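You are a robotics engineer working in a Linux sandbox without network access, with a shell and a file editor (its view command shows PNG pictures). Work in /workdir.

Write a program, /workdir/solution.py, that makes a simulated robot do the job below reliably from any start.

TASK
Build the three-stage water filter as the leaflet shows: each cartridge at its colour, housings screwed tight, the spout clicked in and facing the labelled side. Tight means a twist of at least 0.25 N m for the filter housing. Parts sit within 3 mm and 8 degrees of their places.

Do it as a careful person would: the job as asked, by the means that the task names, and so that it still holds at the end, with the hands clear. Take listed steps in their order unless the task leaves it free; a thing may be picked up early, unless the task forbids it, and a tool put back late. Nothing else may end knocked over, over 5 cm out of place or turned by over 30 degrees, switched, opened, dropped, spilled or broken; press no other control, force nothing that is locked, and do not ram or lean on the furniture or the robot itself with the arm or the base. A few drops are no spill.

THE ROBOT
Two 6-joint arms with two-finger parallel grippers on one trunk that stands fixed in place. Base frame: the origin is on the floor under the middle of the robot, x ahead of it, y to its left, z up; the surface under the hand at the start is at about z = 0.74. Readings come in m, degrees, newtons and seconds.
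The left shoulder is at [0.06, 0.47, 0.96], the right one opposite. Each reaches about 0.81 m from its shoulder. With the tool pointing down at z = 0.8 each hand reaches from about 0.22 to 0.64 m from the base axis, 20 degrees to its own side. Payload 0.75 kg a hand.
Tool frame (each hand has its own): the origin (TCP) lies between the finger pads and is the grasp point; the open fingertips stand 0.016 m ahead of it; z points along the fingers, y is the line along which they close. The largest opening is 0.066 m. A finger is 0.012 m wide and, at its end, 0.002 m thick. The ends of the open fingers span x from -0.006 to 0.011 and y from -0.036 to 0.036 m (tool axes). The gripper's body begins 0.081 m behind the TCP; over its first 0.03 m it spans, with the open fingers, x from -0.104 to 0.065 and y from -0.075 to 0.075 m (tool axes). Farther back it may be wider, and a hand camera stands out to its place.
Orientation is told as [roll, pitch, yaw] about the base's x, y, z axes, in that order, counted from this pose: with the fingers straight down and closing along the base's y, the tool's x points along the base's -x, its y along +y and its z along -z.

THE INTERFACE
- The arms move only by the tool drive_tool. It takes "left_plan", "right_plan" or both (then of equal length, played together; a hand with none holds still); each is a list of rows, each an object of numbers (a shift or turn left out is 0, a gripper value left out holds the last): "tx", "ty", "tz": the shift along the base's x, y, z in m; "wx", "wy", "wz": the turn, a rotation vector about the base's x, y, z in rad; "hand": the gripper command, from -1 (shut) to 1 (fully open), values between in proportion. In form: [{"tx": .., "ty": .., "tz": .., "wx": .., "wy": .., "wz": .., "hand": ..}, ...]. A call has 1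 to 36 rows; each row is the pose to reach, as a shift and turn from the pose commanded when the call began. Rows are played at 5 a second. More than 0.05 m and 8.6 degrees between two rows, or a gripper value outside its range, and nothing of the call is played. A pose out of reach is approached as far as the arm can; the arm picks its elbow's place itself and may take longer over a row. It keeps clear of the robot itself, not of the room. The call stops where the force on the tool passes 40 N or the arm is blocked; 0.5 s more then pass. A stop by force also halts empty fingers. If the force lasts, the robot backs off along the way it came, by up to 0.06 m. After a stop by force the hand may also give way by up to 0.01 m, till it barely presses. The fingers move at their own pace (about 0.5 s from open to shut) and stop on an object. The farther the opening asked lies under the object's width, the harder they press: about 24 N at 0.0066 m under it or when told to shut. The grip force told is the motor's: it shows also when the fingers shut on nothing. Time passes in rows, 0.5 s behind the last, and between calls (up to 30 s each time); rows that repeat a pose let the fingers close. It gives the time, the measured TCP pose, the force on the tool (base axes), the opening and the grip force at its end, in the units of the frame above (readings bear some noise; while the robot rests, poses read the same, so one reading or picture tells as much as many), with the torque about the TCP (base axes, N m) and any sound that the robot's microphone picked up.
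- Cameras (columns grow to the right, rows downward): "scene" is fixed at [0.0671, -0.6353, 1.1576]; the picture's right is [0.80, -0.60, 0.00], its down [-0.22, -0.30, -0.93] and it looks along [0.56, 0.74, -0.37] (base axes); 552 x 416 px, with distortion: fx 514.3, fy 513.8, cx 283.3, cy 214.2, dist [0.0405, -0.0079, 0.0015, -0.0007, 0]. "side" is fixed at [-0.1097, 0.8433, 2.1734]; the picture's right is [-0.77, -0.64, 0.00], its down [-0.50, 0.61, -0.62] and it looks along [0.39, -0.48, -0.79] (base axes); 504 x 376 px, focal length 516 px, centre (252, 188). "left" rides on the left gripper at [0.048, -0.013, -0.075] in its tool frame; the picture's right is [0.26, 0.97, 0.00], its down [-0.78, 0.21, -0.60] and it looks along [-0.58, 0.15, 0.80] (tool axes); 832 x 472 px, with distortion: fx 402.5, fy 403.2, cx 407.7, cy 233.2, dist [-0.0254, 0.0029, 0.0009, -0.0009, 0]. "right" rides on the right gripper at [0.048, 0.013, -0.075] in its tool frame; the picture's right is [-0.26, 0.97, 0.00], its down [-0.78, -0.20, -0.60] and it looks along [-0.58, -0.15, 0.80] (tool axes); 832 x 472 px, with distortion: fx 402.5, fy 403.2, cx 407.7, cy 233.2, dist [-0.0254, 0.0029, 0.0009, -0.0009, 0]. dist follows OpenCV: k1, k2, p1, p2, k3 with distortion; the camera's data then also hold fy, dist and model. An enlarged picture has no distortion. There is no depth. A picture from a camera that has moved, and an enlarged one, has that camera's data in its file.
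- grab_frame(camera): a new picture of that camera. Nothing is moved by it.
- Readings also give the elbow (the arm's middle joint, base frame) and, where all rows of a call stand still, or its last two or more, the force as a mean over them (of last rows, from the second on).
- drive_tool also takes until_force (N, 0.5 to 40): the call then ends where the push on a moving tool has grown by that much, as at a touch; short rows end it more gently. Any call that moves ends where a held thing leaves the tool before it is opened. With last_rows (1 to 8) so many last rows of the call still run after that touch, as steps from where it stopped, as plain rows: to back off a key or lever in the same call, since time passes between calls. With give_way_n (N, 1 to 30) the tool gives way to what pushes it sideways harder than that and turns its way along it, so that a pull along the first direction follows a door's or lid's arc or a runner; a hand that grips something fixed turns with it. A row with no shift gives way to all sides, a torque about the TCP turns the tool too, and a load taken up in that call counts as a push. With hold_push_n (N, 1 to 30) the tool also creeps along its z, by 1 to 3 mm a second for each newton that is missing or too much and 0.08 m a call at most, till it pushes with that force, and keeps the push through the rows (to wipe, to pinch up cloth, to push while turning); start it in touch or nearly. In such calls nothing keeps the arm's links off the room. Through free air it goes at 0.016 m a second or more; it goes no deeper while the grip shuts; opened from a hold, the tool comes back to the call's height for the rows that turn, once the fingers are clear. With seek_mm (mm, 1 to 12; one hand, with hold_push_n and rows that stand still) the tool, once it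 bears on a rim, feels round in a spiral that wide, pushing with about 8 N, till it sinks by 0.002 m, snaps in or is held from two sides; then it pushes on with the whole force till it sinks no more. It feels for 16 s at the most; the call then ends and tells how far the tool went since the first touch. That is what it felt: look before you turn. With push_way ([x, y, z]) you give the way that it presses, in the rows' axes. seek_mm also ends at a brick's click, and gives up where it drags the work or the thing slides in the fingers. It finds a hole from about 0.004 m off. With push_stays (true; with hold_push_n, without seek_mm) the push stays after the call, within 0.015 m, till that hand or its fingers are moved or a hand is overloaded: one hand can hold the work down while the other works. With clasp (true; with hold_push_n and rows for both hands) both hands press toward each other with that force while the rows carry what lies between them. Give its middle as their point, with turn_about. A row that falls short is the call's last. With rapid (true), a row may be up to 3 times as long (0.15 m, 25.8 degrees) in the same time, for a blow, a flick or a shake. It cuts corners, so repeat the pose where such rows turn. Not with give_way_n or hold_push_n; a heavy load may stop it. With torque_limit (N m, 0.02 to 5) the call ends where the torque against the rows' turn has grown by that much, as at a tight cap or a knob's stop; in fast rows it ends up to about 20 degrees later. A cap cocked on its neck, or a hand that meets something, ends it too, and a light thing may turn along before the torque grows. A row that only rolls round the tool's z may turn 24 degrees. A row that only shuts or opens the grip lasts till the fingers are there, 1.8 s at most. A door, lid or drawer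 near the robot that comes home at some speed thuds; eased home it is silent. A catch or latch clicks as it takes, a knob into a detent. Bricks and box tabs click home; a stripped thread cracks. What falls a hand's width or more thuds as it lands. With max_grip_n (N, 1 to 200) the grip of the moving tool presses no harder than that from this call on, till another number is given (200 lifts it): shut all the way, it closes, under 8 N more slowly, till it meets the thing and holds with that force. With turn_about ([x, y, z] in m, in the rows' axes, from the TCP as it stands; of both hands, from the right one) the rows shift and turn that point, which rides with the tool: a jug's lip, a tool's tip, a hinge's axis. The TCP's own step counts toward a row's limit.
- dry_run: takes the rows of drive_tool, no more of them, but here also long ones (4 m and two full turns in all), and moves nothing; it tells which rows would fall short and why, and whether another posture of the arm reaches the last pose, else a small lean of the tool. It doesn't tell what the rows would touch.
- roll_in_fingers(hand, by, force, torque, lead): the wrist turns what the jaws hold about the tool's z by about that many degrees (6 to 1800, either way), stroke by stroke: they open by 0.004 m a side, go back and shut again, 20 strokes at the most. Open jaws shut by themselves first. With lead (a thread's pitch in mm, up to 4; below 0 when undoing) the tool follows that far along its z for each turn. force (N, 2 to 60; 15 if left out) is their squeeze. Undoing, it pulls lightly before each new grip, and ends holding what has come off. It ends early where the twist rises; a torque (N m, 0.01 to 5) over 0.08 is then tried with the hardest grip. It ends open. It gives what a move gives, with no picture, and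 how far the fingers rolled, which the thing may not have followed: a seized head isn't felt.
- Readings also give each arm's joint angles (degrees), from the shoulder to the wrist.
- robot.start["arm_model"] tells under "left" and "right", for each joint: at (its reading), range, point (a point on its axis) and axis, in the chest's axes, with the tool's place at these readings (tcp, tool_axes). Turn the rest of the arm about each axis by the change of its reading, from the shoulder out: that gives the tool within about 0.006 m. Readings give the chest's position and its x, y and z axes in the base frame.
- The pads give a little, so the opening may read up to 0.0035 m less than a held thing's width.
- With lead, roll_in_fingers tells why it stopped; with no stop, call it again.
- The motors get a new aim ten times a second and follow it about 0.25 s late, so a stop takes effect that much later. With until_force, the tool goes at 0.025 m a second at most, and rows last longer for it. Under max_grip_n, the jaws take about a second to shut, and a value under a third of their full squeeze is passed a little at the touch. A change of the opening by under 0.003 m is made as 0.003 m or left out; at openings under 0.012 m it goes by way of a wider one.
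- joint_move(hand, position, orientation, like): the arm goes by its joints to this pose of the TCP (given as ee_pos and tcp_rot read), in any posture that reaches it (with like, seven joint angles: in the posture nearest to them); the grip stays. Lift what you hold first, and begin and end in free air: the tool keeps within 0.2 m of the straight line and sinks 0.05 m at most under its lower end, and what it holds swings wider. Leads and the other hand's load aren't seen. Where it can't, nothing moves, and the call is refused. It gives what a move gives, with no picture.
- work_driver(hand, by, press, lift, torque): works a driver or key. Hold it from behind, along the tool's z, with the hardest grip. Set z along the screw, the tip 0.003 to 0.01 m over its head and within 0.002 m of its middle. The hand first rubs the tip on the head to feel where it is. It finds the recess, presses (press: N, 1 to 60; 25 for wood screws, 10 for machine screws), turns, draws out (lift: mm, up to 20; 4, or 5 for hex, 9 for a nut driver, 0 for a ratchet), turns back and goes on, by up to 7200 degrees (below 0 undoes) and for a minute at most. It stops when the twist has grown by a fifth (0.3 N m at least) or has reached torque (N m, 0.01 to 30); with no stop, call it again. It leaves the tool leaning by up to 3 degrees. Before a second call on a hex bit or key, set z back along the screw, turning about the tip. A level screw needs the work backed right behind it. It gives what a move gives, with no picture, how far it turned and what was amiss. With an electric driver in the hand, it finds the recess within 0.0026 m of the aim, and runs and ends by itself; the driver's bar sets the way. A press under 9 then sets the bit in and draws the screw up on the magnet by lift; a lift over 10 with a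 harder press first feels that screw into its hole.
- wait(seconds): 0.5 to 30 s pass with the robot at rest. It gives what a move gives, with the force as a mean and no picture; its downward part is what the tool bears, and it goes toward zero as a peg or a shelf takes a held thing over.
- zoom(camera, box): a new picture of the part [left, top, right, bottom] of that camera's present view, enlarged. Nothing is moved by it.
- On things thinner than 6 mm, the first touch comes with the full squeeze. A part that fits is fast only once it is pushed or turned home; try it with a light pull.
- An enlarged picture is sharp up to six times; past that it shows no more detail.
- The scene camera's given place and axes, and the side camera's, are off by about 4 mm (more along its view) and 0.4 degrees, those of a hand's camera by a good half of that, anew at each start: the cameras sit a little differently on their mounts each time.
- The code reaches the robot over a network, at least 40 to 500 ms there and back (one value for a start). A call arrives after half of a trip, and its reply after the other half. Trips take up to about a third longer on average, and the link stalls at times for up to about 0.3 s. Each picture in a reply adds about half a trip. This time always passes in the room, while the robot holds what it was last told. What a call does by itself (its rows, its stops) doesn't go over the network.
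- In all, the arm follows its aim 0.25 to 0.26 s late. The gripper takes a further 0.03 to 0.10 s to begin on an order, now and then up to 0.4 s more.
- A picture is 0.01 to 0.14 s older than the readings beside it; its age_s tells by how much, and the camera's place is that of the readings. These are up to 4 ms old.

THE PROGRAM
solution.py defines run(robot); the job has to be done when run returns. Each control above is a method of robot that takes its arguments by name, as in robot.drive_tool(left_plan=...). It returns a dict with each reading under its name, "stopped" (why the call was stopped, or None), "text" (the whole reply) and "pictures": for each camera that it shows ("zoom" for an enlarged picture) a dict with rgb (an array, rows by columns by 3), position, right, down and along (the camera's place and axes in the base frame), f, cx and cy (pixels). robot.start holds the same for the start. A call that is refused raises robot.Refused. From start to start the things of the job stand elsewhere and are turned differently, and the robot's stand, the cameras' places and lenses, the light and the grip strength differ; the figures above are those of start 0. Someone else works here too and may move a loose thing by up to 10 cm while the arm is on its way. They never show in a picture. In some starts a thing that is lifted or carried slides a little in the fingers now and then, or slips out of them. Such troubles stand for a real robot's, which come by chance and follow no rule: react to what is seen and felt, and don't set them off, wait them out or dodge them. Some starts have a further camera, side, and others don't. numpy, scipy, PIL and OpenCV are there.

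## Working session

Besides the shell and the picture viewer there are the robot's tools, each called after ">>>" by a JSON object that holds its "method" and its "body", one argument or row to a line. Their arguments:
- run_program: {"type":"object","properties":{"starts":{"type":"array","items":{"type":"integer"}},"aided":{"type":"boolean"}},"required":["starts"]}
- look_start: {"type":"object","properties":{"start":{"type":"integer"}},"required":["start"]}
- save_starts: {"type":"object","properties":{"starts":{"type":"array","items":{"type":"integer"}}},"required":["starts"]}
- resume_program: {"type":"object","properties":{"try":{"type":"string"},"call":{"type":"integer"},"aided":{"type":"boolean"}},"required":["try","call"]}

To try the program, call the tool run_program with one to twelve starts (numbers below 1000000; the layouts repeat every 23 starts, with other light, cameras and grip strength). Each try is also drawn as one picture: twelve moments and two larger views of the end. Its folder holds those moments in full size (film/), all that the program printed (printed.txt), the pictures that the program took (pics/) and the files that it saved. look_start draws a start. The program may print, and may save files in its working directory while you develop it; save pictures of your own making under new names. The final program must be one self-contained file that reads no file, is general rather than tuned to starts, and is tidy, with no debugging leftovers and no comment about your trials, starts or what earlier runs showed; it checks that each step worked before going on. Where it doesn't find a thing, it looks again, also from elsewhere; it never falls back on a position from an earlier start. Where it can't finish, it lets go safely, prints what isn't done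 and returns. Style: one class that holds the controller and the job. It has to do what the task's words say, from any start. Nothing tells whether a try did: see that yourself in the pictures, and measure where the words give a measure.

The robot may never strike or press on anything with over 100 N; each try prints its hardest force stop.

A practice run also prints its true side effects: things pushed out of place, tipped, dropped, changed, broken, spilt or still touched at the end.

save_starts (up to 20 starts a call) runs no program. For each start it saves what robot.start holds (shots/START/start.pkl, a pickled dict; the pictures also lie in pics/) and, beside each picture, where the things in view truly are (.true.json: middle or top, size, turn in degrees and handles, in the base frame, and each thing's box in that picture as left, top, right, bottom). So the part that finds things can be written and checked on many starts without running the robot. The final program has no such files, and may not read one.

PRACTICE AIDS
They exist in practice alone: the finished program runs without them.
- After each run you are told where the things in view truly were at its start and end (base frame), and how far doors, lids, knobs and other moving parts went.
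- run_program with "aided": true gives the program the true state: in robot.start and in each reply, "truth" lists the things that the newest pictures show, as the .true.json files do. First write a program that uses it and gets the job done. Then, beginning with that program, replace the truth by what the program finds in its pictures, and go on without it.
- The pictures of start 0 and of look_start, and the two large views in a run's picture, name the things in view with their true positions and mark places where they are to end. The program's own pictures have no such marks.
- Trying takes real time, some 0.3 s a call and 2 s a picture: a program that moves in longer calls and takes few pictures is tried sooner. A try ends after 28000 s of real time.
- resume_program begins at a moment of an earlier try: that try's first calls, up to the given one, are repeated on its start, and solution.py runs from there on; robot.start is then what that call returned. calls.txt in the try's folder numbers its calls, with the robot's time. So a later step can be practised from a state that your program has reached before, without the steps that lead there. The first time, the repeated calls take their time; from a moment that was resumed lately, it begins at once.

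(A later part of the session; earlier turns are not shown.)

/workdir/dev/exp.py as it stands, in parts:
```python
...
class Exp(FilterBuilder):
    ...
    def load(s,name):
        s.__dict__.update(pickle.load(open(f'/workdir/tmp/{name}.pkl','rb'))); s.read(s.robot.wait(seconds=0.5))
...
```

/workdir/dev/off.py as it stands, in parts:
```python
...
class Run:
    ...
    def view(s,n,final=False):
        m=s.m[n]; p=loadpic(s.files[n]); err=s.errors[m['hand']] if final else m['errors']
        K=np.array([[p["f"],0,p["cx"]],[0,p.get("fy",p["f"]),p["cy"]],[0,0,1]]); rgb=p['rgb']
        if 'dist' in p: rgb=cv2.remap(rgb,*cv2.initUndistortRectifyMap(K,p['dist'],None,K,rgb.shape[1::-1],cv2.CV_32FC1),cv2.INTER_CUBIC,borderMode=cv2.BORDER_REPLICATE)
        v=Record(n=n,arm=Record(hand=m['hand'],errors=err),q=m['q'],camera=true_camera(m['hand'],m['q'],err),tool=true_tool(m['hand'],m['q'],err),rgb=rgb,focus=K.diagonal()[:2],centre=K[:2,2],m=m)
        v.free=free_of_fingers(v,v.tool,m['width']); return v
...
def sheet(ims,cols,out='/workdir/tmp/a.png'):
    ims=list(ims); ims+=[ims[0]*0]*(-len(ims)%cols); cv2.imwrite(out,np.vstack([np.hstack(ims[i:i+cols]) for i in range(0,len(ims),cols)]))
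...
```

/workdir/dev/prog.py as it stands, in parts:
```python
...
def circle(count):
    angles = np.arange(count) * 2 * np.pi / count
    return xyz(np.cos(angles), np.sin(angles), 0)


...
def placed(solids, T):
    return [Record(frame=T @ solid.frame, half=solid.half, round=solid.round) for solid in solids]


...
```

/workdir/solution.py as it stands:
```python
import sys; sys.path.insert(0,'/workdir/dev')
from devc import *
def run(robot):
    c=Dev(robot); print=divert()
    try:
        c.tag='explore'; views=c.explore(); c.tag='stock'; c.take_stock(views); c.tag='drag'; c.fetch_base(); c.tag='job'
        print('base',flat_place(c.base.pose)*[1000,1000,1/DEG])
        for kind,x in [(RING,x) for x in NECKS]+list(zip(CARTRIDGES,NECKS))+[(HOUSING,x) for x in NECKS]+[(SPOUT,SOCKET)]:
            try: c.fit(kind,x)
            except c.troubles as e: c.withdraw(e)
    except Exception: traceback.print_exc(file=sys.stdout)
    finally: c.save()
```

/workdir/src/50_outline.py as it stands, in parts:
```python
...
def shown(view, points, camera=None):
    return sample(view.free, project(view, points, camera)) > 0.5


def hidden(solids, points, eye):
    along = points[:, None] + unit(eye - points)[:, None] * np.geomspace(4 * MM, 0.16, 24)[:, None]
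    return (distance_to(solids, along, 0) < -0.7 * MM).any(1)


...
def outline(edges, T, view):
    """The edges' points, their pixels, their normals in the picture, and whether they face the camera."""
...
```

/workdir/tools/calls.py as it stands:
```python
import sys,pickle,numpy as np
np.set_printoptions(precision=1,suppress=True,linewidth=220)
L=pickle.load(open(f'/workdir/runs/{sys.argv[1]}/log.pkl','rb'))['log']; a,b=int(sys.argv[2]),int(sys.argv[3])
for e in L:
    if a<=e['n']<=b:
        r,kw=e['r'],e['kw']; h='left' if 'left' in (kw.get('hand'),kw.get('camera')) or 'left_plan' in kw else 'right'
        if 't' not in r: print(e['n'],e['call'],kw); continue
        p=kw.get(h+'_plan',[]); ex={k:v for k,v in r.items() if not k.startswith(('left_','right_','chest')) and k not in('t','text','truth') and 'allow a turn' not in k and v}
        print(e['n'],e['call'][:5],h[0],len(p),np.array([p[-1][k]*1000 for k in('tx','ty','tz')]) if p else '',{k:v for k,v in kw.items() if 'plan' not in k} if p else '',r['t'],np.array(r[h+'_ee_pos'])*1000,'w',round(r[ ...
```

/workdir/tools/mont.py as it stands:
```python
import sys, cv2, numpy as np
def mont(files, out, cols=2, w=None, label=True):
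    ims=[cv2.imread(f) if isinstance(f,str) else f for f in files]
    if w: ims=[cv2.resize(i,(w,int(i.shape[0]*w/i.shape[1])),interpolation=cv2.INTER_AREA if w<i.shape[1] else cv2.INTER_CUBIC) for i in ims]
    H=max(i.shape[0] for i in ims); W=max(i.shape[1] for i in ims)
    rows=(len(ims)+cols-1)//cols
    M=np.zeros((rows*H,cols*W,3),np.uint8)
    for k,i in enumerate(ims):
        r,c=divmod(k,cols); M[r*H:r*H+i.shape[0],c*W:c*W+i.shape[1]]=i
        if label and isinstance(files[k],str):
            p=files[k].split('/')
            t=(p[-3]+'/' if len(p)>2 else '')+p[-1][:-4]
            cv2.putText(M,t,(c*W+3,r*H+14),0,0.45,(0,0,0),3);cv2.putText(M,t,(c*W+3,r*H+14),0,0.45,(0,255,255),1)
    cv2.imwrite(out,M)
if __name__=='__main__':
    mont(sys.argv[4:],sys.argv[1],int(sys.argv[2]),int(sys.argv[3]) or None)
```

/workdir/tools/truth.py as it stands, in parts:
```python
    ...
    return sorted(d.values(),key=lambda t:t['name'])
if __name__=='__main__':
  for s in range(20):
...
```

>>> {"method": "run_program", "body": {
  "starts": [4],
  "aided": true
}}

```text
start 4: the program ran to its end; ended at 736 s after 320 calls; force stops 0; side effects: trio spout is still touched; picture: runs/021_start4/film.png
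truly, at the start (base frame, m): filter base middle [0.482, -0.003, 0.77], turned -146.0 degrees; sealing ring middle [0.489, 0.333, 0.753], turned -88.0 degrees; white filter cartridge middle [0.661, 0.434, 0.79], turned -88.0 degrees; sealing ring middle [0.576, 0.336, 0.753], turned -88.0 degrees; black filter cartridge middle [0.485, 0.428, 0.79], turned -88.0 degrees; sealing ring middle [0.664, 0.339, 0.753], turned -88.0 degrees; orange filter cartridge middle [0.573, 0.431, 0.79], turned -88.0 degrees; filter housing middle [0.467, -0.213, 0.801], turned -87.0 degrees; filter housing middle [0.555, -0.209, 0.801], turned -87.0 degrees; filter housing middle [0.643, -0.204, 0.801], turned -87.0 degrees; filter spout middle [0.559, -0.309, 0.818], turned -87.0 degrees
truly, at the end (base frame, m): filter base middle [0.35, 0.015, 0.77], turned -116.0 degrees; sealing ring middle [0.486, 0.336, 0.753], turned -87.0 degrees; white filter cartridge middle [0.398, 0.112, 0.831], turned -140.0 degrees; sealing ring middle [0.573, 0.336, 0.753], turned -88.0 degrees; black filter cartridge middle [0.361, 0.037, 0.831], turned -87.0 degrees; sealing ring middle [0.661, 0.339, 0.753], turned -88.0 degrees; orange filter cartridge middle [0.323, -0.039, 0.831], turned -156.0 degrees; filter housing middle [0.398, 0.112, 0.84], turned -108.0 degrees; filter housing middle [0.361, 0.036, 0.84], turned -43.0 degrees; filter housing middle [0.324, -0.039, 0.84], turned -22.0 degrees; filter spout middle [0.268, -0.085, 0.884], turned -116.0 degrees; housing tray middle [0.557, -0.254, 0.751], turned -87.0 degrees; cartridge tray middle [0.572, 0.381, 0.747], turned -88.0 degrees
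```

```bash
cd /workdir && cut -c1-190 runs/021_start4/out.txt
```

```text
 rec 58 spot tray OK e0.76 c0.80 est [-293.  -266.     0.5] t0.8 true-est [ 1.2 -0.4  6.5] t0.0
 rec 58 spot white cartridge OK e0.70 c0.75 est [-394.  -261.6   49.4] t0.3 true-est [ 1.2 -0.6  0.6] t0.0
 rec 58 spot black cartridge OK e0.84 c0.62 est [-243.4 -355.4   49.6] t0.5 true-est [-0.1 -0.2  0.4] t0.0
 rec 58 spot orange cartridge OK e0.83 c0.66 est [-318.3 -308.7   49.7] t0.3 true-est [ 0.2 -0.2  0.3] t0.0
 rec 58 spot sealing ring OK e0.87 c0.94 est [-267.8 -227.8   13.6] t0.7 true-est [ 0.3 -0.7 -0.6] t0.0
 rec 58 spot sealing ring OK e0.88 c0.93 est [-193.  -274.4   13.5] t0.9 true-est [-0.7 -0.3 -0.5] t0.0
 rec 58 spot sealing ring OK e0.85 c0.94 est [-342.6 -181.3   13.3] t0.4 true-est [ 0.5 -0.4 -0.3] t0.0
 rec 58 spot tray OK e0.68 c0.80 est [ 81.  248.9   1.2] t2.0 true-est [-2.8  1.1  5.8] t0.0
 rec 58 spot housing OK e0.76 c0.68 est [ 53.6 213.3  59.3] t0.5 true-est [ 1.  -1.7  1.7] t0.0
 rec 58 spot housing OK e0.74 c0.69 est [-21.9 258.9  59. ] t0.2 true-est [ 0.8 -2.3  2. ] t0.0
 rec 58 spot housing OK e0.76 c0.52 est [129.4 167.6  59.3] t0.4 true-est [ 0.5 -1.9  1.7] t0.0
 rec 58 spot spout OK e0.63 c0.93 est [ 83.1 313.3  77.2] t2.1 true-est [ 0.2 -2.1  0.8] t2.0
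  settle 60 l [-1.2  0.  -1.3] -> [-1.2  0.  -1.3] 0
  settle 71 l [-0.   0.8 -0.2] -> [-0.   0.8 -0.2] 0
base [ 350.94   12.71 -116.54]
 rec 108 inspect sealing ring OK e0.92 c0.87 est [-347.2  -17.3   15. ] t0.5 true-est [ 0.5  2.8 -2. ] t0.0
HOLD 108 sealing ring left lean 5 camz 0.09 q [-19.  39.  91.   3.  55.  43.]
 rec 110 pick sealing ring OK e0.86 c0.77 est [-347.2  -17.2   15.1] t0.4 true-est [ 0.5  2.7 -2.1] t0.0
  settle 111 l [-0.3 -0.2 -0.2] -> [-0.3 -0.2 -0.2] 0
  settle 112 l [-0.7 -1.   0. ] -> [-0.7 -1.   0. ] 0
Starting afresh: the sealing ring isn't in the fingers
  letgo l 114 309.2 [490.45 331.11 765.09] z [-0.04  0.1  -0.99] w 32.7 2.6 F [-0.3, 0.5, 0.3] [-0.08, -0.14, -0.03] lag [ 0.03  1.14  0.44  0.14 -0.04 -0.03]
 rec 121 inspect sealing ring OK e0.92 c0.87 est [-347.8  -18.1   14.4] t0.7 true-est [ 0.6  2.3 -1.4] t0.0
HOLD 121 sealing ring left lean 5 camz 0.09 q [-19.  39.  90.   4.  56.  42.]
 rec 123 pick sealing ring OK e0.86 c0.77 est [-347.5  -18.2   15.3] t0.9 true-est [ 0.3  2.4 -2.3] t0.0
  settle 124 l [-0.1 -0.3  0.5] -> [-0.1 -0.3  0.5] 0
  settle 125 l [-0.  -0.1  0.2] -> [-0.  -0.1  0.2] 0
Starting afresh: the sealing ring isn't in the fingers
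  letgo l 127 339.0 [489.   331.72 764.45] z [-0.05  0.1  -0.99] w 35.0 2.0 F [-0.3, 0.2, -0.6] [-0.06, -0.01, 0.02] lag [ 0.06  1.16  0.43 -0.01 -0.02 -0.02]
 rec 135 inspect sealing ring OK e0.92 c0.87 est [-347.1  -20.1   15.5] t0.2 true-est [-0.1  2.1 -2.5] t0.0
HOLD 135 sealing ring left lean 5 camz 0.09 q [-19.  39.  91.   3.  55.  43.]
 rec 137 pick sealing ring OK e0.86 c0.77 est [-347.6  -20.1   15.1] t0.8 true-est [ 0.4  2.  -2.1] t0.0
  settle 138 l [0.2 0.7 0.2] -> [0.2 0.7 0.2] 0
  settle 139 l [0.  0.1 0.2] -> [0.  0.1 0.2] 0
Starting afresh: the sealing ring isn't in the fingers
  letgo l 141 373.0 [489.1  332.73 765.56] z [-0.04  0.1  -0.99] w 31.5 4.0 F [-0.6, 0.6, -0.2] [-0.03, -0.06, -0.03] lag [ 0.01  1.13  0.46  0.19 -0.07 -0.  ]
 rec 148 inspect white cartridge OK e0.90 c0.44 est [-511.9   90.7   51. ] t0.0 true-est [ 0.7  3.7 -1. ] t0.0
HOLD 148 white cartridge left lean 20 camz -0.34 q [-3. 46. 66. -3. 49.  4.]
 rec 150 pick white cartridge OK e0.82 c0.77 est [-513.3   93.    49.2] t1.2 true-est [2.2 1.5 0.8] t0.0
  settle 151 l [ 0.3 -1.2  0. ] -> [ 0.8 -0.   0.3] 1
  settle 153 l [ 0.6 -0.6  0.8] -> [ 0.6 -0.6  0.8] 0
 rec 157 measure_held white cartridge OK e0.77 c0.77 est [-106.5   -2.2  121.8] t0.8 true-est [-0.  -0.8  1.2] t0.0
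  settle 158 l [-1.  -0.3 -1.5] -> [-0.1 -0.2 -0.7] 7
  letgo l 166 418.7 [400.92 107.34 864.6 ] z [ 0.19 -0.28 -0.94] w 36.6 30.1 F [-0.6, -0.5, 2.9] [0.12, 0.09, 0.0] lag [-0.16  0.52  0.07  0.17  0.3  -0.2 ]
 rec 173 inspect white cartridge OK e0.86 c0.83 est [-107.6   -1.7   91.1] t1.2 true-est [-0.7  2.3 -0.1] t0.0
 rec 177 inspect black cartridge OK e0.87 c0.68 est [-430.1  -64.6   50.8] t1.3 true-est [ 1.1  2.1 -0.8] t0.0
HOLD 177 black cartridge left lean 20 camz -0.34 q [  1.  35.  88. -14.  73. 142.]
 rec 179 pick black cartridge OK e0.83 c0.76 est [-426.9  -65.4   48.7] t1.0 true-est [-2.1  3.   1.3] t0.0
  settle 180 l [ 0.8  0.5 -0.1] -> [ 0.8  0.5 -0.1] 0
  settle 181 l [-0.1  0.4  0.2] -> [-0.1  0.4  0.2] 0
 rec 185 measure_held black cartridge OK e0.79 c0.77 est [-22.5   0.3 123.8] t0.8 true-est [-1.6  1.3  1.2] t1.0
  settle 186 l [-0.6 -0.2 -0.3] -> [-0.6 -0.2 -0.3] 0
  letgo l 187 466.9 [359.75  33.34 862.72] z [-0.26 -0.25 -0.93] w 36.8 30.7 F [0.8, -1.1, 4.4] [0.11, 0.0, 0.07] lag [-0.32  0.53  0.05  0.32  0.16 -0.22]
 rec 193 inspect black cartridge OK e0.87 c0.84 est [-24.7  -0.4  91. ] t0.1 true-est [ 0.1  0.7 -0. ] t0.0
 rec 198 inspect orange cartridge OK e0.88 c0.52 est [-471.3   13.    50.4] t0.6 true-est [ 0.5  3.2 -0.4] t0.0
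HOLD 198 orange cartridge left lean 20 camz -0.34 q [-10.  34.  89.  22.  47. -66.]
 rec 200 pick orange cartridge OK e0.83 c0.67 est [-473.5   13.6   48.9] t1.4 true-est [2.7 2.7 1.1] t0.0
  settle 201 l [ 2.  -0.6  2. ] -> [-0.9 -0.  -1.2] 4
  settle 206 l [0.6 0.1 0.7] -> [0.6 0.1 0.7] 0
 rec 210 measure_held orange cartridge OK e0.78 c0.75 est [ 60.6  -1.4 121.8] t0.8 true-est [ 0.7 -1.   1.2] t2.0
  settle 211 l [-0.1  0.7 -1.2] -> [-1.  -1.8 -0.5] 10
  letgo l 222 531.3 [326.11 -41.55 864.74] z [ 0.32 -0.16 -0.93] w 36.6 30.8 F [0.0, -0.7, 2.5] [0.15, 0.05, -0.07] lag [-0.13  0.52  0.41 -0.12 -0.05  0.27]
 rec 228 inspect orange cartridge OK e0.87 c0.78 est [60.1 -0.9 90.9] t0.2 true-est [0.3 0.3 0.1] t0.0
 rec 233 inspect housing OK e0.84 c0.49 est [152.4 205.6  60.3] t0.2 true-est [ 1.2 -0.5  0.7] t0.0
HOLD 233 housing right lean 40 camz -0.64 q [  17.   27.  105.   59.   45. -108.]
 rec 235 pick housing OK e0.68 c0.62 est [151.3 205.   60.2] t0.3 true-est [2.3 0.1 0.8] t0.0
  settle 236 r [ 0.5 -1.1  0.5] -> [0.4 0.6 0.3] 1
  settle 238 r [ 0.1 -1.1  0.1] -> [ 0.1 -1.1  0.1] 0
 rec 242 measure_held housing OK e0.60 c0.62 est [-108.9   -1.8  210. ] t0.5 true-est [ 1.2  1.5 -0. ] t1.0
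  settle 243 r [-0.2 -0.1 -3.3] -> [-0.4  0.6 -0.1] 5
  letgo r 249 579.5 [398.1  108.79 886.68] z [ 0.29  0.58 -0.76] w 55.0 30.9 F [1.7, 1.5, 3.2] [-0.11, 0.12, -0.05] lag [-0.15  0.7   0.05 -0.13  0.5   0.18]
 rec 257 inspect housing OK e0.66 c0.87 est [-107.1   -0.7   99.6] t1.0 true-est [-1.2  1.3  0.4] t0.0
 rec 262 inspect housing OK e0.83 c0.60 est [110.  282.9  61. ] t0.2 true-est [ 1.5 -0.5 -0. ] t0.0
HOLD 262 housing right lean 20 camz -0.34 q [29. 36. 81. -7. 45. 25.]
 rec 264 pick housing OK e0.72 c0.60 est [108.9 284.4  60.3] t1.3 true-est [ 2.6 -2.   0.7] t0.0
  settle 265 r [ 0.4 -0.2  0.6] -> [ 0.4 -0.2  0.6] 0
  settle 266 r [-0.5  0.7 -0.1] -> [-0.5  0.7 -0.1] 0
 rec 270 measure_held housing OK e0.64 c0.51 est [-24.5  -1.8 210.2] t1.0 true-est [ 2.1 -0.2  0.8] t2.0
  settle 271 r [-0.7  0.8 -1.9] -> [-0.2 -0.  -0.1] 2
  letgo r 274 638.6 [361.54  33.41 888.17] z [ 0.21  0.28 -0.94] w 55.0 31.0 F [1.9, 4.4, 5.6] [-0.21, -0.02, -0.04] lag [-0.04  0.59 -0.17 -0.12  0.49 -0.09]
 rec 281 inspect housing OK e0.83 c0.76 est [-24.5  -1.   98.8] t1.0 true-est [0.8 1.7 1.2] t0.0
 rec 286 inspect housing OK e0.84 c0.70 est [ 67.3 359.5  61. ] t0.1 true-est [ 1.1 -0.2 -0. ] t0.0
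HOLD 286 housing right lean 30 camz -0.50 q [ 23.  46.  64.   7.  39. -10.]
 rec 288 pick housing OK e0.69 c0.55 est [ 65.9 360.3  60.6] t0.7 true-est [ 2.5 -0.9  0.4] t0.0
  settle 289 r [0.9 0.7 0.5] -> [0.9 0.7 0.5] 0
  settle 290 r [ 0.2 -0.4  0.4] -> [ 0.2 -0.4  0.4] 0
 rec 294 measure_held housing OK e0.62 c0.54 est [ 61.4  -1.4 208. ] t0.3 true-est [1.2 0.8 1. ] t1.0
  settle 295 r [-1.4  1.4 -0.4] -> [-0.  -0.5 -0.8] 3
  letgo r 299 698.6 [324.79 -41.68 888.24] z [-0.03  0.5  -0.87] w 54.5 30.3 F [0.5, 0.7, 2.7] [0.09, 0.12, 0.14] lag [ 0.04  0.26  0.15 -0.28  0.05 -0.07]
 rec 305 inspect housing OK e0.83 c0.69 est [59.7 -0.3 98.9] t0.6 true-est [0.2 0.6 1.1] t0.0
 rec 309 inspect spout OK e0.79 c0.58 est [183.8 355.7  78.8] t1.6 true-est [ 2.2 -1.4 -0.8] t2.0
HOLD 309 spout right lean 0 camz 0.00 q [17. 40. 64.  2. 74. 16.]
 rec 311 pick spout OK e0.69 c0.72 est [182.9 358.9  69.8] t0.9 true-est [ 3.2 -4.6  8.2] t2.0
  settle 312 r [-0.4  1.1  0.5] -> [-0.2  0.  -0.2] 1
  settle 314 r [-0.2 -0.1  0.2] -> [-0.2 -0.1  0.2] 0
 rec 318 measure_held spout FAIL e0.00 c0.00 est [182.9 358.9  69.8] t0.9 true-est [ -57.  -360.8   74.2] t2.0
Starting afresh: the spout isn't seen in the fingers
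cpu 37 calls 320 t 736
```

```bash
cd /workdir && grep -il ring runs/0{08,09,10,11,12}*/printed.txt; grep -i -A6 "ring" runs/010_start14/printed.txt | cut -c1-230 | head -40; python3 tools/calls.py 021_start4 111 116 | cut -c1-200
```

```text
runs/008_start14/printed.txt
runs/011_start14/printed.txt
111 drive l 6 [ -4.1   2.5 -28.6] {} 303.0 [490.6 329.9 801. ] w 66.0 0.0 F [2.2, 0.9, 2.7] [-0.02, 0.16, -0.09] [ 19.3  35.4  89.1  -3.3  60.3 -42.6] 
112 drive l 6 [ -0.1   6.3 -35. ] {} 304.8 [488.9 332.2 766.3] w 66.0 0.1 F [0.6, -0.8, 2.4] [-0.04, 0.14, -0.04] [ 19.3  39.1  90.2  -4.   55.7 -42.1] 
113 drive l 2 [0. 0. 0.] {'max_grip_n': 3} 307.9 [488.  334.7 764.3] w 35.9 2.1 F [-2.5, 0.4, 2.1] [0.01, -0.06, -0.12] [ 19.1  39.3  90.3  -4.2  55.7 -42. ] 
114 joint l 0   309.2 [488.4 335.2 764.4] w 32.7 2.6 F [-0.3, 0.5, 0.3] [-0.08, -0.14, -0.03] [ 19.   39.3  90.3  -4.3  55.7 -42. ] 
115 drive l 2 [0. 0. 0.] {'max_grip_n': 200} 310.5 [488.4 335.2 764.5] w 65.5 0.1 F [0.1, 0.8, -1.6] [-0.08, -0.1, 0.0] [ 19.   39.3  90.3  -4.3  55.7 -42. ] 
116 drive l 8 [ 2.5 -1.6 47.5] {} 312.7 [488.7 333.8 804. ] w 65.5 0.1 F [2.3, -1.1, -4.6] [0.03, -0.11, 0.02] [ 19.1  34.9  89.5  -3.7  61.  -42.7] 
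```

View /workdir/runs/021_start4/film.png

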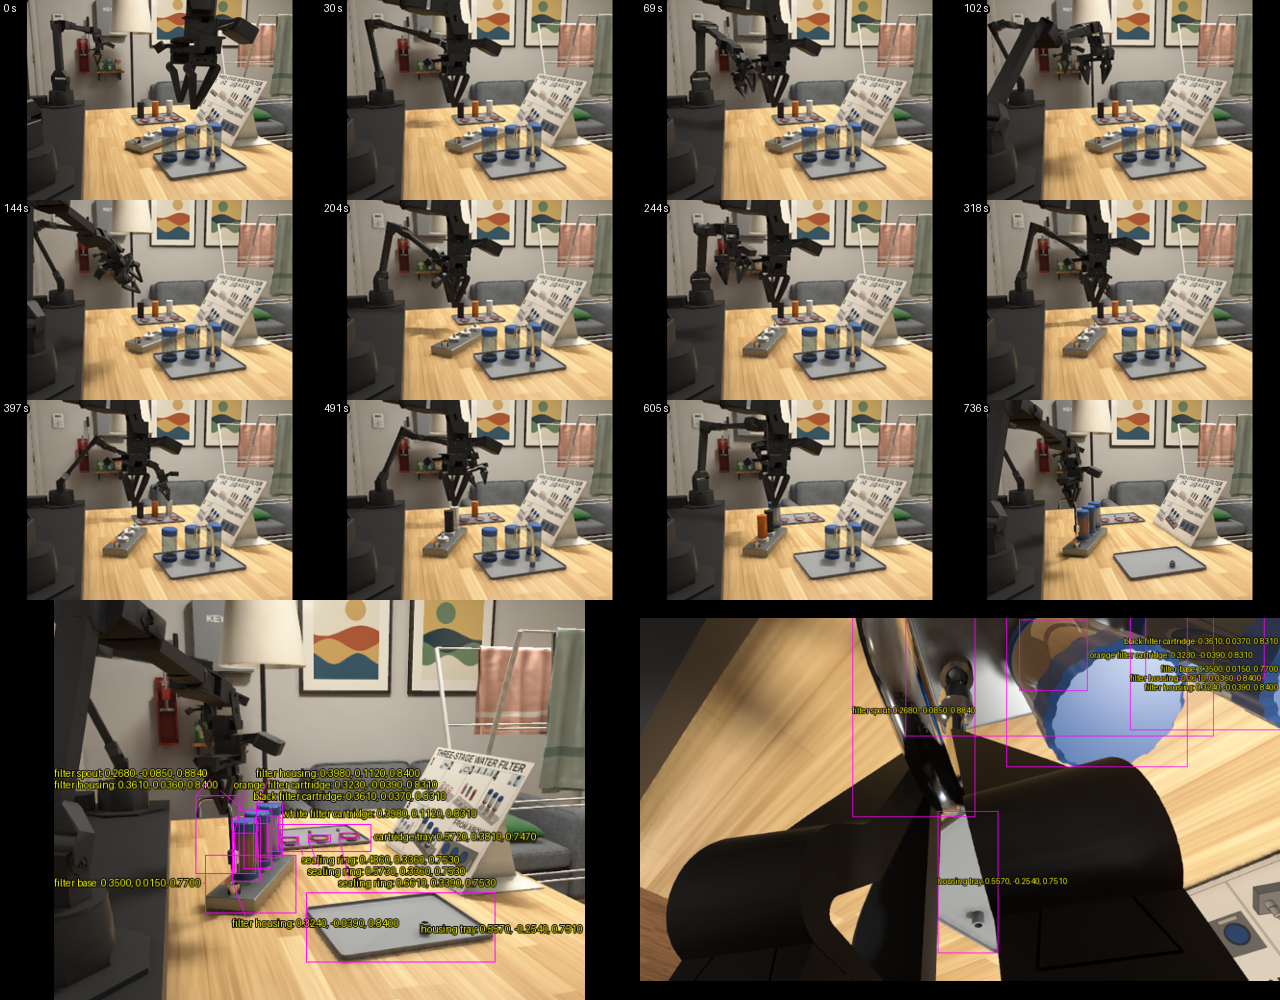

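```bash
cd /workdir && grep -v "^ *$" runs/008_start14/printed.txt | cut -c1-200 | head -24;  grep -n -i "ring" runs/00[89]_start14/*.py runs/01[01]_start14/*.py 2>/dev/null | head; ls runs/009_start14; cut -c1-170 runs/009_start14/printed.txt | head -30
```

```text
(np.float64(0.0004870894805079033), 0)
(np.float64(0.0017874514177962646), 8)
 14 83.3 [468.55 280.1  766.31] z [ 0.27 -0.39 -0.88] w 66.0 0.0 F [-2.8, -1.3, 18.1] [1.43, -0.01, 0.31] lag [-0.77 -1.   -0.55  0.55 -0.19 -0.12]
grip 16 84.9 [467.78 278.32 766.56] z [ 0.27 -0.39 -0.88] w 30.5 26.0 F [-2.0, -1.6, 20.0] [0.55, 0.46, -0.34] lag [-0.8  -0.95 -0.61 -0.14  0.27  0.68]
 17 87.2 [465.81 281.19 843.25] z [ 0.26 -0.38 -0.89] w 26.5 25.5 F [-1.5, 0.1, -5.4] [0.0, -0.06, -0.04] lag [-0.11  1.6   0.85  0.29  0.34  0.11]
(np.float64(0.0006862889436175466), 2)
down 24 99.1 [414.09  16.61 796.64] z [ 0.3  -0.39 -0.87] w 56.3 26.1 F [-5.3, 7.3, 15.5] [0.23, 0.16, -0.03] lag [ 0.02 -0.76  0.53  0.17  0.13  0.3 ]
(np.float64(0.0006754092006163888), 3)
(np.float64(0.0011165288658381897), 8)
 44 123.9 [556.04 288.3  765.77] z [ 0.27 -0.38 -0.88] w 66.0 0.1 F [-1.2, -0.3, 12.1] [0.87, 0.07, 0.01] lag [-0.47 -0.38 -0.42  0.98 -0.39 -0.65]
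grip 46 125.5 [556.01 288.32 765.79] z [ 0.27 -0.38 -0.88] w 53.2 0.6 F [-2.2, -1.7, 12.6] [0.91, -0.01, 0.14] lag [-0.44 -0.37 -0.45  0.96 -0.31 -0.67]
 47 127.8 [553.67 288.39 843.25] z [ 0.27 -0.38 -0.88] w 53.0 0.1 F [-1.2, 0.8, -5.0] [0.0, -0.1, 0.01] lag [-0.03  1.76  1.28 -0.02 -0.13  0.23]
(np.float64(0.001393754134934184), 8)
down 60 146.3 [491.98  39.9  787.45] z [ 0.33 -0.33 -0.88] w 53.0 0.0 F [-7.7, 5.6, 6.2] [0.22, 0.09, 0.09] lag [-0.11  0.13  0.7  -0.28  0.61  0.41]
(np.float64(0.0005431644320840037), 1)
(np.float64(0.002979605931658991), 8)
 78 168.1 [646.05 293.88 766.54] z [ 0.28 -0.38 -0.88] w 66.0 0.1 F [-7.6, 0.1, 8.3] [0.53, 0.12, 0.08] lag [-0.45 -0.24  0.75  0.33 -0.07 -0.21]
grip 80 171.1 [646.48 293.78 766.05] z [ 0.28 -0.38 -0.88] w 42.8 2.7 F [-3.8, 1.4, 9.3] [0.47, 0.26, -0.07] lag [-0.46 -0.11  0.59  0.36 -0.07  0.01]
 81 173.4 [644.28 294.92 843.81] z [ 0.27 -0.38 -0.88] w 34.0 2.2 F [1.4, -1.2, -5.4] [-0.03, -0.11, 0.01] lag [ 0.02  2.25  0.99  0.28 -0.31  0.33]
(np.float64(0.0006909643568472807), 2)
down 88 185.3 [574.15  59.89 787.47] z [ 0.37 -0.3  -0.88] w 57.0 4.4 F [0.6, -0.9, 6.4] [0.14, 0.1, 0.03] lag [-0.11  0.34  0.05 -0.    0.35 -0.  ]
(np.float64(0.0009729426887060747), 8)
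grip 105 206.4 [638.45 386.06 828.96] z [ 0.47 -0.07 -0.88] w 37.7 25.7 F [7.6, -1.3, 0.3] [0.06, 0.14, -0.06] lag [ 0.11  1.95  0.95 -0.12 -0.02  0.03]
 106 208.9 [637.42 386.13 945.75] z [ 0.46 -0.07 -0.89] w 37.7 26.2 F [-0.8, -0.6, -5.7] [-0.13, -0.13, 0.08] lag [-0.07  2.17  1.04  0.15  0.24 -0.2 ]
runs/008_start14/solution.py:7:        rings=sorted([np.array(t['centre']) for t in c.truth('ring')],key=lambda p:p[0])
runs/008_start14/solution.py:9:            p=rings[k]*[1,1,0]+[0,0,0.7533]; R=tool_axes(-55*DEG,28*DEG); tip=np.array([0.001,0,0.012]); T=pose(R,p-R@tip)
runs/009_start14/solution.py:16:        rings=sorted([np.array(t['centre']) for t in c.truth('ring')],key=lambda p:p[0])
runs/009_start14/solution.py:18:            p=rings[k]*[1,1,0]+[0,0,0.7533]; R=tool_axes(20*DEG,28*DEG); tip=np.array([0.001,0,0.012]); 
runs/010_start14/solution.py:16:        rings=sorted([np.array(t['centre']) for t in c.truth('ring')],key=lambda p:p[0])
runs/010_start14/solution.py:18:            p=rings[k]*[1,1,0]+[0,0,0.7533]; R=tool_axes(20*DEG,28*DEG); tip=np.array([0.001,0,0.012]); 
runs/011_start14/solution.py:5:    def hz(): print('   ',[(t['name'][-7:],t['centre'],t['yaw'],t['tilt'],t['foot_top_z']) for t in c.truth('') if t['name'][-4:] in('sing','ring','pout') and abs(t['centre'][1])<0.15])
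calls.txt
film
film.png
log.pkl
pics
printed.txt
solution.py
(np.float64(0.0011720650613102285), 8)
grip 12 84.0 [412.25  13.32 787.53] z [ 0.25  0.34 -0.9 ] w 46.5 25.5 F [2.4, 3.2, 0.1] [0.35, 0.15, -0.05] lag [ 0.31  2.06 -0.04  0.01  0.31  0.44]
drag 13 87.3 [383.92 -23.9  787.63] z [ 0.26  0.34 -0.9 ] w 46.0 25.0 F [14.9, 12.5, -1.1] [-0.1, -0.18, -0.14] lag [-1.62  1.77 -0.61 -0.57 -0.73 -0.01]
[{'name': 'filter base', 'centre': [0.451, 0.005, 0.77], 'size': [0.3, 0.1, 0.061], 'yaw': -162.0, 'tilt': 0, 'foot_top_z': [0.74, 0.801]}]
STOP stopped in row 8 (right hand): the held thing left the tool; the commanded pose is now the measured one
drag 16 90.6 [359.39 -45.35 787.45] z [ 0.26  0.34 -0.9 ] w 0.0 20.8 F [0.5, -0.7, 0.6] [-0.11, 0.02, 0.02] lag [-2.45  3.99 -5.66  1.19  2.16 -2.27] stopped: stopped in 
[{'name': 'filter base', 'centre': [0.445, -0.002, 0.77], 'size': [0.3, 0.1, 0.061], 'yaw': -161.0, 'tilt': 0, 'foot_top_z': [0.74, 0.801]}]
drag 19 95.5 [328.86 -80.28 787.51] z [ 0.27  0.34 -0.9 ] w 0.0 20.1 F [4.7, 6.3, -1.1] [-0.02, 0.01, -0.1] lag [-3.78  3.8  -5.55  3.61  1.4  -5.13]
[{'name': 'filter base', 'centre': [0.445, -0.002, 0.77], 'size': [0.3, 0.1, 0.061], 'yaw': -161.0, 'tilt': 0, 'foot_top_z': [0.74, 0.801]}]
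{'name': 'filter base', 'centre': [0.444, -0.002, 0.77], 'size': [0.3, 0.1, 0.061], 'yaw': -161.0, 'tilt': 0, 'foot_top_z': [0.74, 0.801]}
right [(18, np.float64(1.3)), (14, np.float64(1.4)), (13, np.float64(1.6)), (17, np.float64(1.4)), (18, np.float64(0.6)), (20, np.float64(1.6)), (19, np.float64(1.4)), (1
Traceback (most recent call last):
  File "solution.py", line 14, in run
    c.calviews('right',t['centre'],8,True); c.calviews('left',t['centre'],8); c.dump('c14')
    ~~~~~~~~~~^^^^^^^^^^^^^^^^^^^^^^^^^^^^
  File "/workdir/dev/exp.py", line 37, in calviews
    s.glide(h,pose(s.tool(h)[:3,:3],[0.35,0.2*SIDE[h],1.0]),1); s.swing({h:s.home(h)})
                                                                ~~~~~~~^^^^^^^^^^^^^^^
  File "/workdir/dev/core.py", line 383, in swing
    return self.play({hand: r + r[-1:] for hand, r in rows.items()}, **options)
           ~~~~~~~~~^^^^^^^^^^^^^^^^^^^^^^^^^^^^^^^^^^^^^^^^^^^^^^^^^^^^^^^^^^^
  File "/workdir/dev/core.py", line 337, in play
    if self.read(self.robot.drive_tool(**plans, **options))["stopped"]:
                 ~~~~~~~~~~~~~~~~~~~~~^^^^^^^^^^^^^^^^^^^^
  File "/workdir/dev/kin.py", line 52, in f
    r=getattr(s.r,name)(**kw)
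```

```bash
cd /workdir && sed -n 14,34p runs/010_start14/solution.py | cut -c1-260; grep -v "^(np" runs/010_start14/printed.txt | cut -c1-150 | sed -n 8,26p; python3 - <<'E'
import pickle,numpy as np
L=pickle.load(open('/workdir/runs/008_start14/log.pkl','rb'))
for e in L:
    r=e.get('r') or e.get('reply') or {}
    if e['n'] in list(range(15,27))+list(range(79,90)): print(e['n'],e.get('call') or e.get('name'),r.get('t'),r.get('left_ee_pos'),r.get('left_width'),r.get('left_finger_force'),r.get('left_contact_force'))
E
```

```text
        c.calviews('right',t['centre'],8,True); c.calviews('left',t['centre'],8); c.dump('c14')
        h='left'
        rings=sorted([np.array(t['centre']) for t in c.truth('ring')],key=lambda p:p[0])
        for k in range(3):
            p=rings[k]*[1,1,0]+[0,0,0.7533]; R=tool_axes(20*DEG,28*DEG); tip=np.array([0.001,0,0.012]); 
            if k==2: R=tool_axes(-10*DEG,28*DEG)
            T=pose(R,p-R@tip); print(c.posture(h,T)/DEG)
            c.swing({h:moved(T,[0,0,0.12])}); c.look(h); c.glide(h,moved(T,[0,0,.015])); print(c.settle(h,moved(T,[0,0,.015]))); c.glide(h,T,0.2); print(c.settle(h,T,tries=2)); c.say(h); c.look(h)
            c.grip(h,0,3); c.say(h,'grip'); c.glide(h,moved(T,[0,0,.08])); c.say(h); c.look(h)
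            p=apply(c.base,[NECKS[2-k],0,DECK+0.005]); R=tool_axes(c.radial(h,p),28*DEG); T=pose(R,p-R@tip)
            c.glide(h,moved(T,[0,0,.06])); c.glide(h,moved(T,[0,0,.022]),.3); print(c.settle(h,moved(T,[0,0,.022]))); c.look(h)
            c.glide(h,T,0.1); c.say(h,'down'); c.look(h)
            c.grip(h,WIDE); c.glide(h,moved(T,[0,0,0.1])); c.zoomat('scene',p,0.15)
        c.dump('d14')
        for k,name in enumerate(('white','black','orange')):
            p=np.array(c.truth(name)[0]['centre'])*[1,1,0]+[0,0,0.836-0.012]; R=tool_axes(c.radial(h,p),28*DEG); tip=np.array([0.001,0,0.004]); T=pose(R,p-R@tip)
            c.swing({h:moved(T,[0,0,0.1])}); c.glide(h,T,0.3); print(c.settle(h,T))
            c.grip(h,0); c.glide(h,moved(T,[0,0,.16]))
            p=apply(c.base,[NECKS[k],0,NECK_TOP+0.08]); R=tool_axes(c.radial(h,p),28*DEG); T=pose(R,p-R@tip); foot=tip-0.08*R[2]
            c.glide(h,moved(T,[0,0,.11])); c.glide(h,moved(T,[0,0,.022]),.3); print(c.settle(h,moved(T,[0,0,.022]),foot))
            c.glide(h,T,0.1); c.say(h,'down')
[{'name': 'filter base', 'centre': [0.432, -0.014, 0.77], 'size': [0.3, 0.1, 0.061], 'yaw': -167.0, 'tilt': 0, 'foot_top_z': [0.74, 0.801]}]
{'name': 'filter base', 'centre': [0.432, -0.014, 0.77], 'size': [0.3, 0.1, 0.061], 'yaw': -167.0, 'tilt': 0, 'foot_top_z': [0.74, 0.801]}
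STOP stopped in row 11 (right hand): the arm was blocked (hand on the other arm); the commanded pose is now the measured one
right [(18, np.float64(1.0)), (14, np.float64(0.9)), (13, np.float64(1.6)), (17, np.float64(1.5)), (18, np.float64(0.7)), (20, np.float64(1.8)), (19, 
left [(16, np.float64(1.1)), (14, np.float64(309.3)), (18, np.float64(1.2)), (17, np.float64(1.7)), (17, np.float64(0.8)), (19, np.float64(1.3)), (19,
DUMP c14 56
[ -35.5    32.38  110.88   50.58   29.19 -101.9 ]
 66 172.3 [470.09 274.54 768.66] z [ 0.45  0.16 -0.88] w 66.0 0.9 F [-10.0, 2.4, 28.0] [1.39, 0.74, 0.62] lag [-0.42  0.22 -1.22  0.93  2.54 -0.8 ] st
grip 68 178.5 [470.54 275.12 768.71] z [ 0.45  0.16 -0.88] w 64.5 3.8 F [-13.3, 4.6, 24.3] [1.17, 0.5, 0.35] lag [-0.25  0.2  -1.26  0.6   2.43 -0.61]
 69 180.8 [468.46 273.63 840.24] z [ 0.45  0.17 -0.88] w 41.0 0.1 F [1.8, -0.2, -4.9] [0.07, 0.04, 0.08] lag [-0.02  2.69  0.16  1.26 -0.01 -1.9 ] sto
down 82 203.4 [377.1 -34.4 802.5] z [ 0.28 -0.44 -0.86] w 0.0 5.3 F [-3.8, 6.5, 20.0] [0.33, 0.24, -0.06] lag [-0.18 -0.21 -1.52  0.77 -0.48 -1.1 ] st
[-28.43  41.26  91.9   38.88  33.05 -81.96]
 100 227.4 [557.39 284.37 764.21] z [ 0.45  0.16 -0.88] w 66.0 0.0 F [11.1, -3.1, -2.8] [0.22, 0.02, 0.04] lag [ 0.6   2.48 -1.37  1.52  0.6  -1.42] s
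grip 102 229.0 [556.97 284.14 764.12] z [ 0.45  0.16 -0.88] w 66.0 2.8 F [6.9, 0.3, -0.3] [-0.12, -0.18, -0.13] lag [ 0.61  2.45 -1.34  1.23  0.58 -1.
STOP stopped in row 6 (left hand): the held thing left the tool; the commanded pose is now the measured one
 103 231.3 [555.97 280.02 820.27] z [ 0.44  0.17 -0.88] w 49.0 0.0 F [-2.4, 1.2, 1.3] [-0.01, 0.07, 0.03] lag [0. 0. 0. 0. 0. 0.] stopped: stopped in 
down 116 253.6 [460.33  -9.46 808.72] z [ 0.32 -0.41 -0.86] w 0.0 17.2 F [-1.6, 3.9, 10.7] [0.12, 0.15, -0.08] lag [ 1.02 -1.26 -0.61 -2.62  0.04  2.2
[-18.4   49.64  74.43   7.91  27.75 -17.64]
 128 269.8 [643.64 290.53 767.89] z [ 0.47 -0.09 -0.88] w 66.0 0.0 F [-0.7, 0.2, 4.3] [0.05, -0.1, -0.01] lag [ 0.21 -0.64 -0.14 -2.12 -0.34  2.02] st
15 grab_frame None None None None None
16 drive_tool 84.9 [0.4712, 0.279, 0.7668] 0.0305 26.0 [-2.0, -1.6, 20.0]
17 drive_tool 87.2 [0.4694, 0.2811, 0.844] 0.0265 25.5 [-1.5, 0.1, -5.4]
18 grab_frame None None None None None
19 drive_tool 91.5 [0.4136, 0.0174, 0.8435] 0.0265 25.9 [-6.6, 10.1, 0.3]
20 drive_tool 93.6 [0.4138, 0.017, 0.8073] 0.054 26.5 [1.3, -3.2, 3.1]
21 drive_tool 94.7 [0.4125, 0.0178, 0.806] 0.0565 26.1 [-1.8, 0.1, 3.0]
22 drive_tool 95.8 [0.4142, 0.0182, 0.807] 0.0565 25.9 [8.1, -9.5, -4.5]
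23 grab_frame None None None None None
24 drive_tool 99.1 [0.4163, 0.0144, 0.7981] 0.0563 26.1 [-5.3, 7.3, 15.5]
25 grab_frame None None None None None
26 zoom None None None None None
79 grab_frame None None None None None
80 drive_tool 171.1 [0.6497, 0.2939, 0.767] 0.0428 2.7 [-3.8, 1.4, 9.3]
81 drive_tool 173.4 [0.6474, 0.2948, 0.8449] 0.034 2.2 [1.4, -1.2, -5.4]
82 grab_frame None None None None None
83 drive_tool 177.4 [0.5754, 0.0595, 0.8445] 0.034 2.6 [-13.5, 11.1, 0.9]
84 drive_tool 180.1 [0.5757, 0.0586, 0.8057] 0.0565 4.7 [3.4, -2.1, 2.5]
85 drive_tool 181.2 [0.5746, 0.0597, 0.8058] 0.057 3.2 [-12.3, 9.3, 1.8]
86 drive_tool 182.3 [0.5759, 0.059, 0.8066] 0.057 3.4 [-8.3, 5.9, 1.7]
87 grab_frame None None None None None
88 drive_tool 185.3 [0.5765, 0.0583, 0.7889] 0.057 4.4 [0.6, -0.9, 6.4]
89 grab_frame None None None None None
```

```bash
cd /workdir && python3 tools/calls.py 021_start4 211 222 | cut -c1-150; cat > tools/recs.py <<'E'
"""recs.py RUN n [n...]: overlays of the recognitions that ended at these calls"""
import sys; sys.path.insert(0,'/workdir/dev')
from off import *
KN={k.name:k for k in (RING,*CARTRIDGES,HOUSING,SPOUT,TRAY,BASE,SLEEVE,REST)}
def draw(v,kind,T,out=420,label='',screens=()):
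    pts,px,nr,ok=outline(kind.edges,T,v); ok&=shown(v,pts)&~hidden(placed(kind.solids,T)+list(screens),pts,v.camera[:3,3])
    size=np.array(v.free.shape[::-1]); P=px.clip(0,size); c=(P.min(0)+P.max(0))/2; k=out/(np.ptp(P,axis=0).max()*1.12+20)
    M=np.array([[k,0,out/2-k*c[0]],[0,k,out/2-k*c[1]]]); im=cv2.warpAffine(np.ascontiguousarray(v.rgb[...,::-1]),M,(out,out),flags=cv2.INTER_CUBIC)
    for p in px[ok]: cv2.circle(im,tuple(np.round(M@[*p,1]).astype(int).clip(-9999,9999).tolist()),1,(0,255,0),-1)
    cv2.putText(im,label,(2,12),0,.4,(0,0,0),3); cv2.putText(im,label,(2,12),0,.4,(0,255,255),1); return im
if __name__=='__main__':
    R=Run(sys.argv[1]); ims=[]; out=int(sys.argv[2])
    for r in R.recs:
        if str(r['n'][-1]) in sys.argv[3:]:
            for n in r['n']: ims.append(draw(R.view(n),KN[r['kind']],r['pose'] if r['ok'] else r['guesses'][0],out,f"{n} {r['by']} {'' if r['ok'] else 'FAIL'}"))
    sheet(ims,min(len(ims),1300//out))
E
python3 tools/recs.py 021_start4 420 309 311 318 257 242 157
```

```text
211 drive l 6 [  0.3   3.6 -17.6] {} 518.6 [327.4 -35.2 880.9] w 36.6 31.1 F [1.3, -1.2, 2.7] [0.11, 0.07, -0.09] [ 66.5  38.8  68.  -14.5  59.7  47.1
212 drive l 2 [ 0.1 -0.8  4.9] {} 519.7 [326.5 -35.2 879.7] w 36.6 31.0 F [-0.5, 1.2, -0.5] [-0.11, 0.03, -0.14] [ 66.7  38.8  68.3 -15.1  59.4  47.5]
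213 drive l 2 [ 0.9 -1.  10.2] {} 520.7 [326.2 -35.4 878.9] w 36.6 31.3 F [6.3, -11.8, -3.2] [0.11, 0.06, -0.05] [ 66.7  38.8  68.5 -15.   59.   47.6]
214 drive l 2 [1.1 0.2 5.5] {} 521.8 [326.1 -34.9 881.5] w 36.6 30.9 F [3.6, -7.5, -4.4] [0.11, 0.03, -0.11] [ 66.7  38.5  68.5 -15.   59.4  47.7] 
215 drive l 2 [ 1.1 -0.6  0.7] {} 522.8 [327.3 -35.9 883.4] w 36.6 30.8 F [5.8, -11.3, -2.4] [0.14, 0.1, -0.05] [ 66.7  38.3  68.5 -15.3  58.9  47.7] 
216 drive l 2 [-0.8  1.  -5.5] {} 523.9 [325.7 -35.4 883. ] w 36.6 30.5 F [-0.1, -0.6, -3.0] [0.02, -0.07, -0.04] [ 66.7  38.3  68.5 -14.8  59.3  47.7
217 drive l 2 [ 1.8  0.3 -5.1] {} 524.9 [326.  -35.3 883.1] w 36.6 31.4 F [-3.3, 6.1, -1.1] [0.08, 0.11, 0.09] [ 66.7  38.3  68.5 -14.8  59.3  47.7] 
218 drive l 2 [ 0.7  0.4 -5.7] {} 526.0 [327.2 -35.7 883.5] w 36.6 31.1 F [-3.0, 5.4, 1.1] [0.11, 0.12, 0.06] [ 66.6  38.4  68.5 -15.2  59.1  47.7] 
219 drive l 2 [-0.5  0.3 -2.3] {} 527.0 [327.5 -36.6 881.8] w 36.6 30.8 F [-1.1, 2.7, 2.3] [0.13, 0.08, 0.08] [ 66.6  38.5  68.5 -15.2  58.8  47.7] 
220 drive l 2 [-0.9  1.5  1.9] {} 528.0 [326.6 -34.1 881.1] w 36.6 30.6 F [-3.6, 7.7, -0.5] [-0.11, -0.08, 0.03] [ 66.6  38.6  68.5 -15.1  59.6  47.7]
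221 drive l 2 [ 0.6 -2.5  3.7] {} 529.1 [326.3 -36.8 881.6] w 36.6 30.3 F [-0.3, -1.2, -0.3] [0.09, 0.01, 0.15] [ 66.6  38.6  68.4 -14.5  58.9  47.3] 
222 drive l 8 [  0.4   2.3 -27.1] {} 531.3 [328.7 -35.3 861.9] w 36.6 30.8 F [0.0, -0.7, 2.5] [0.15, 0.05, -0.07] [ 66.4  39.8  70.1 -15.5  56.1  48.4
```

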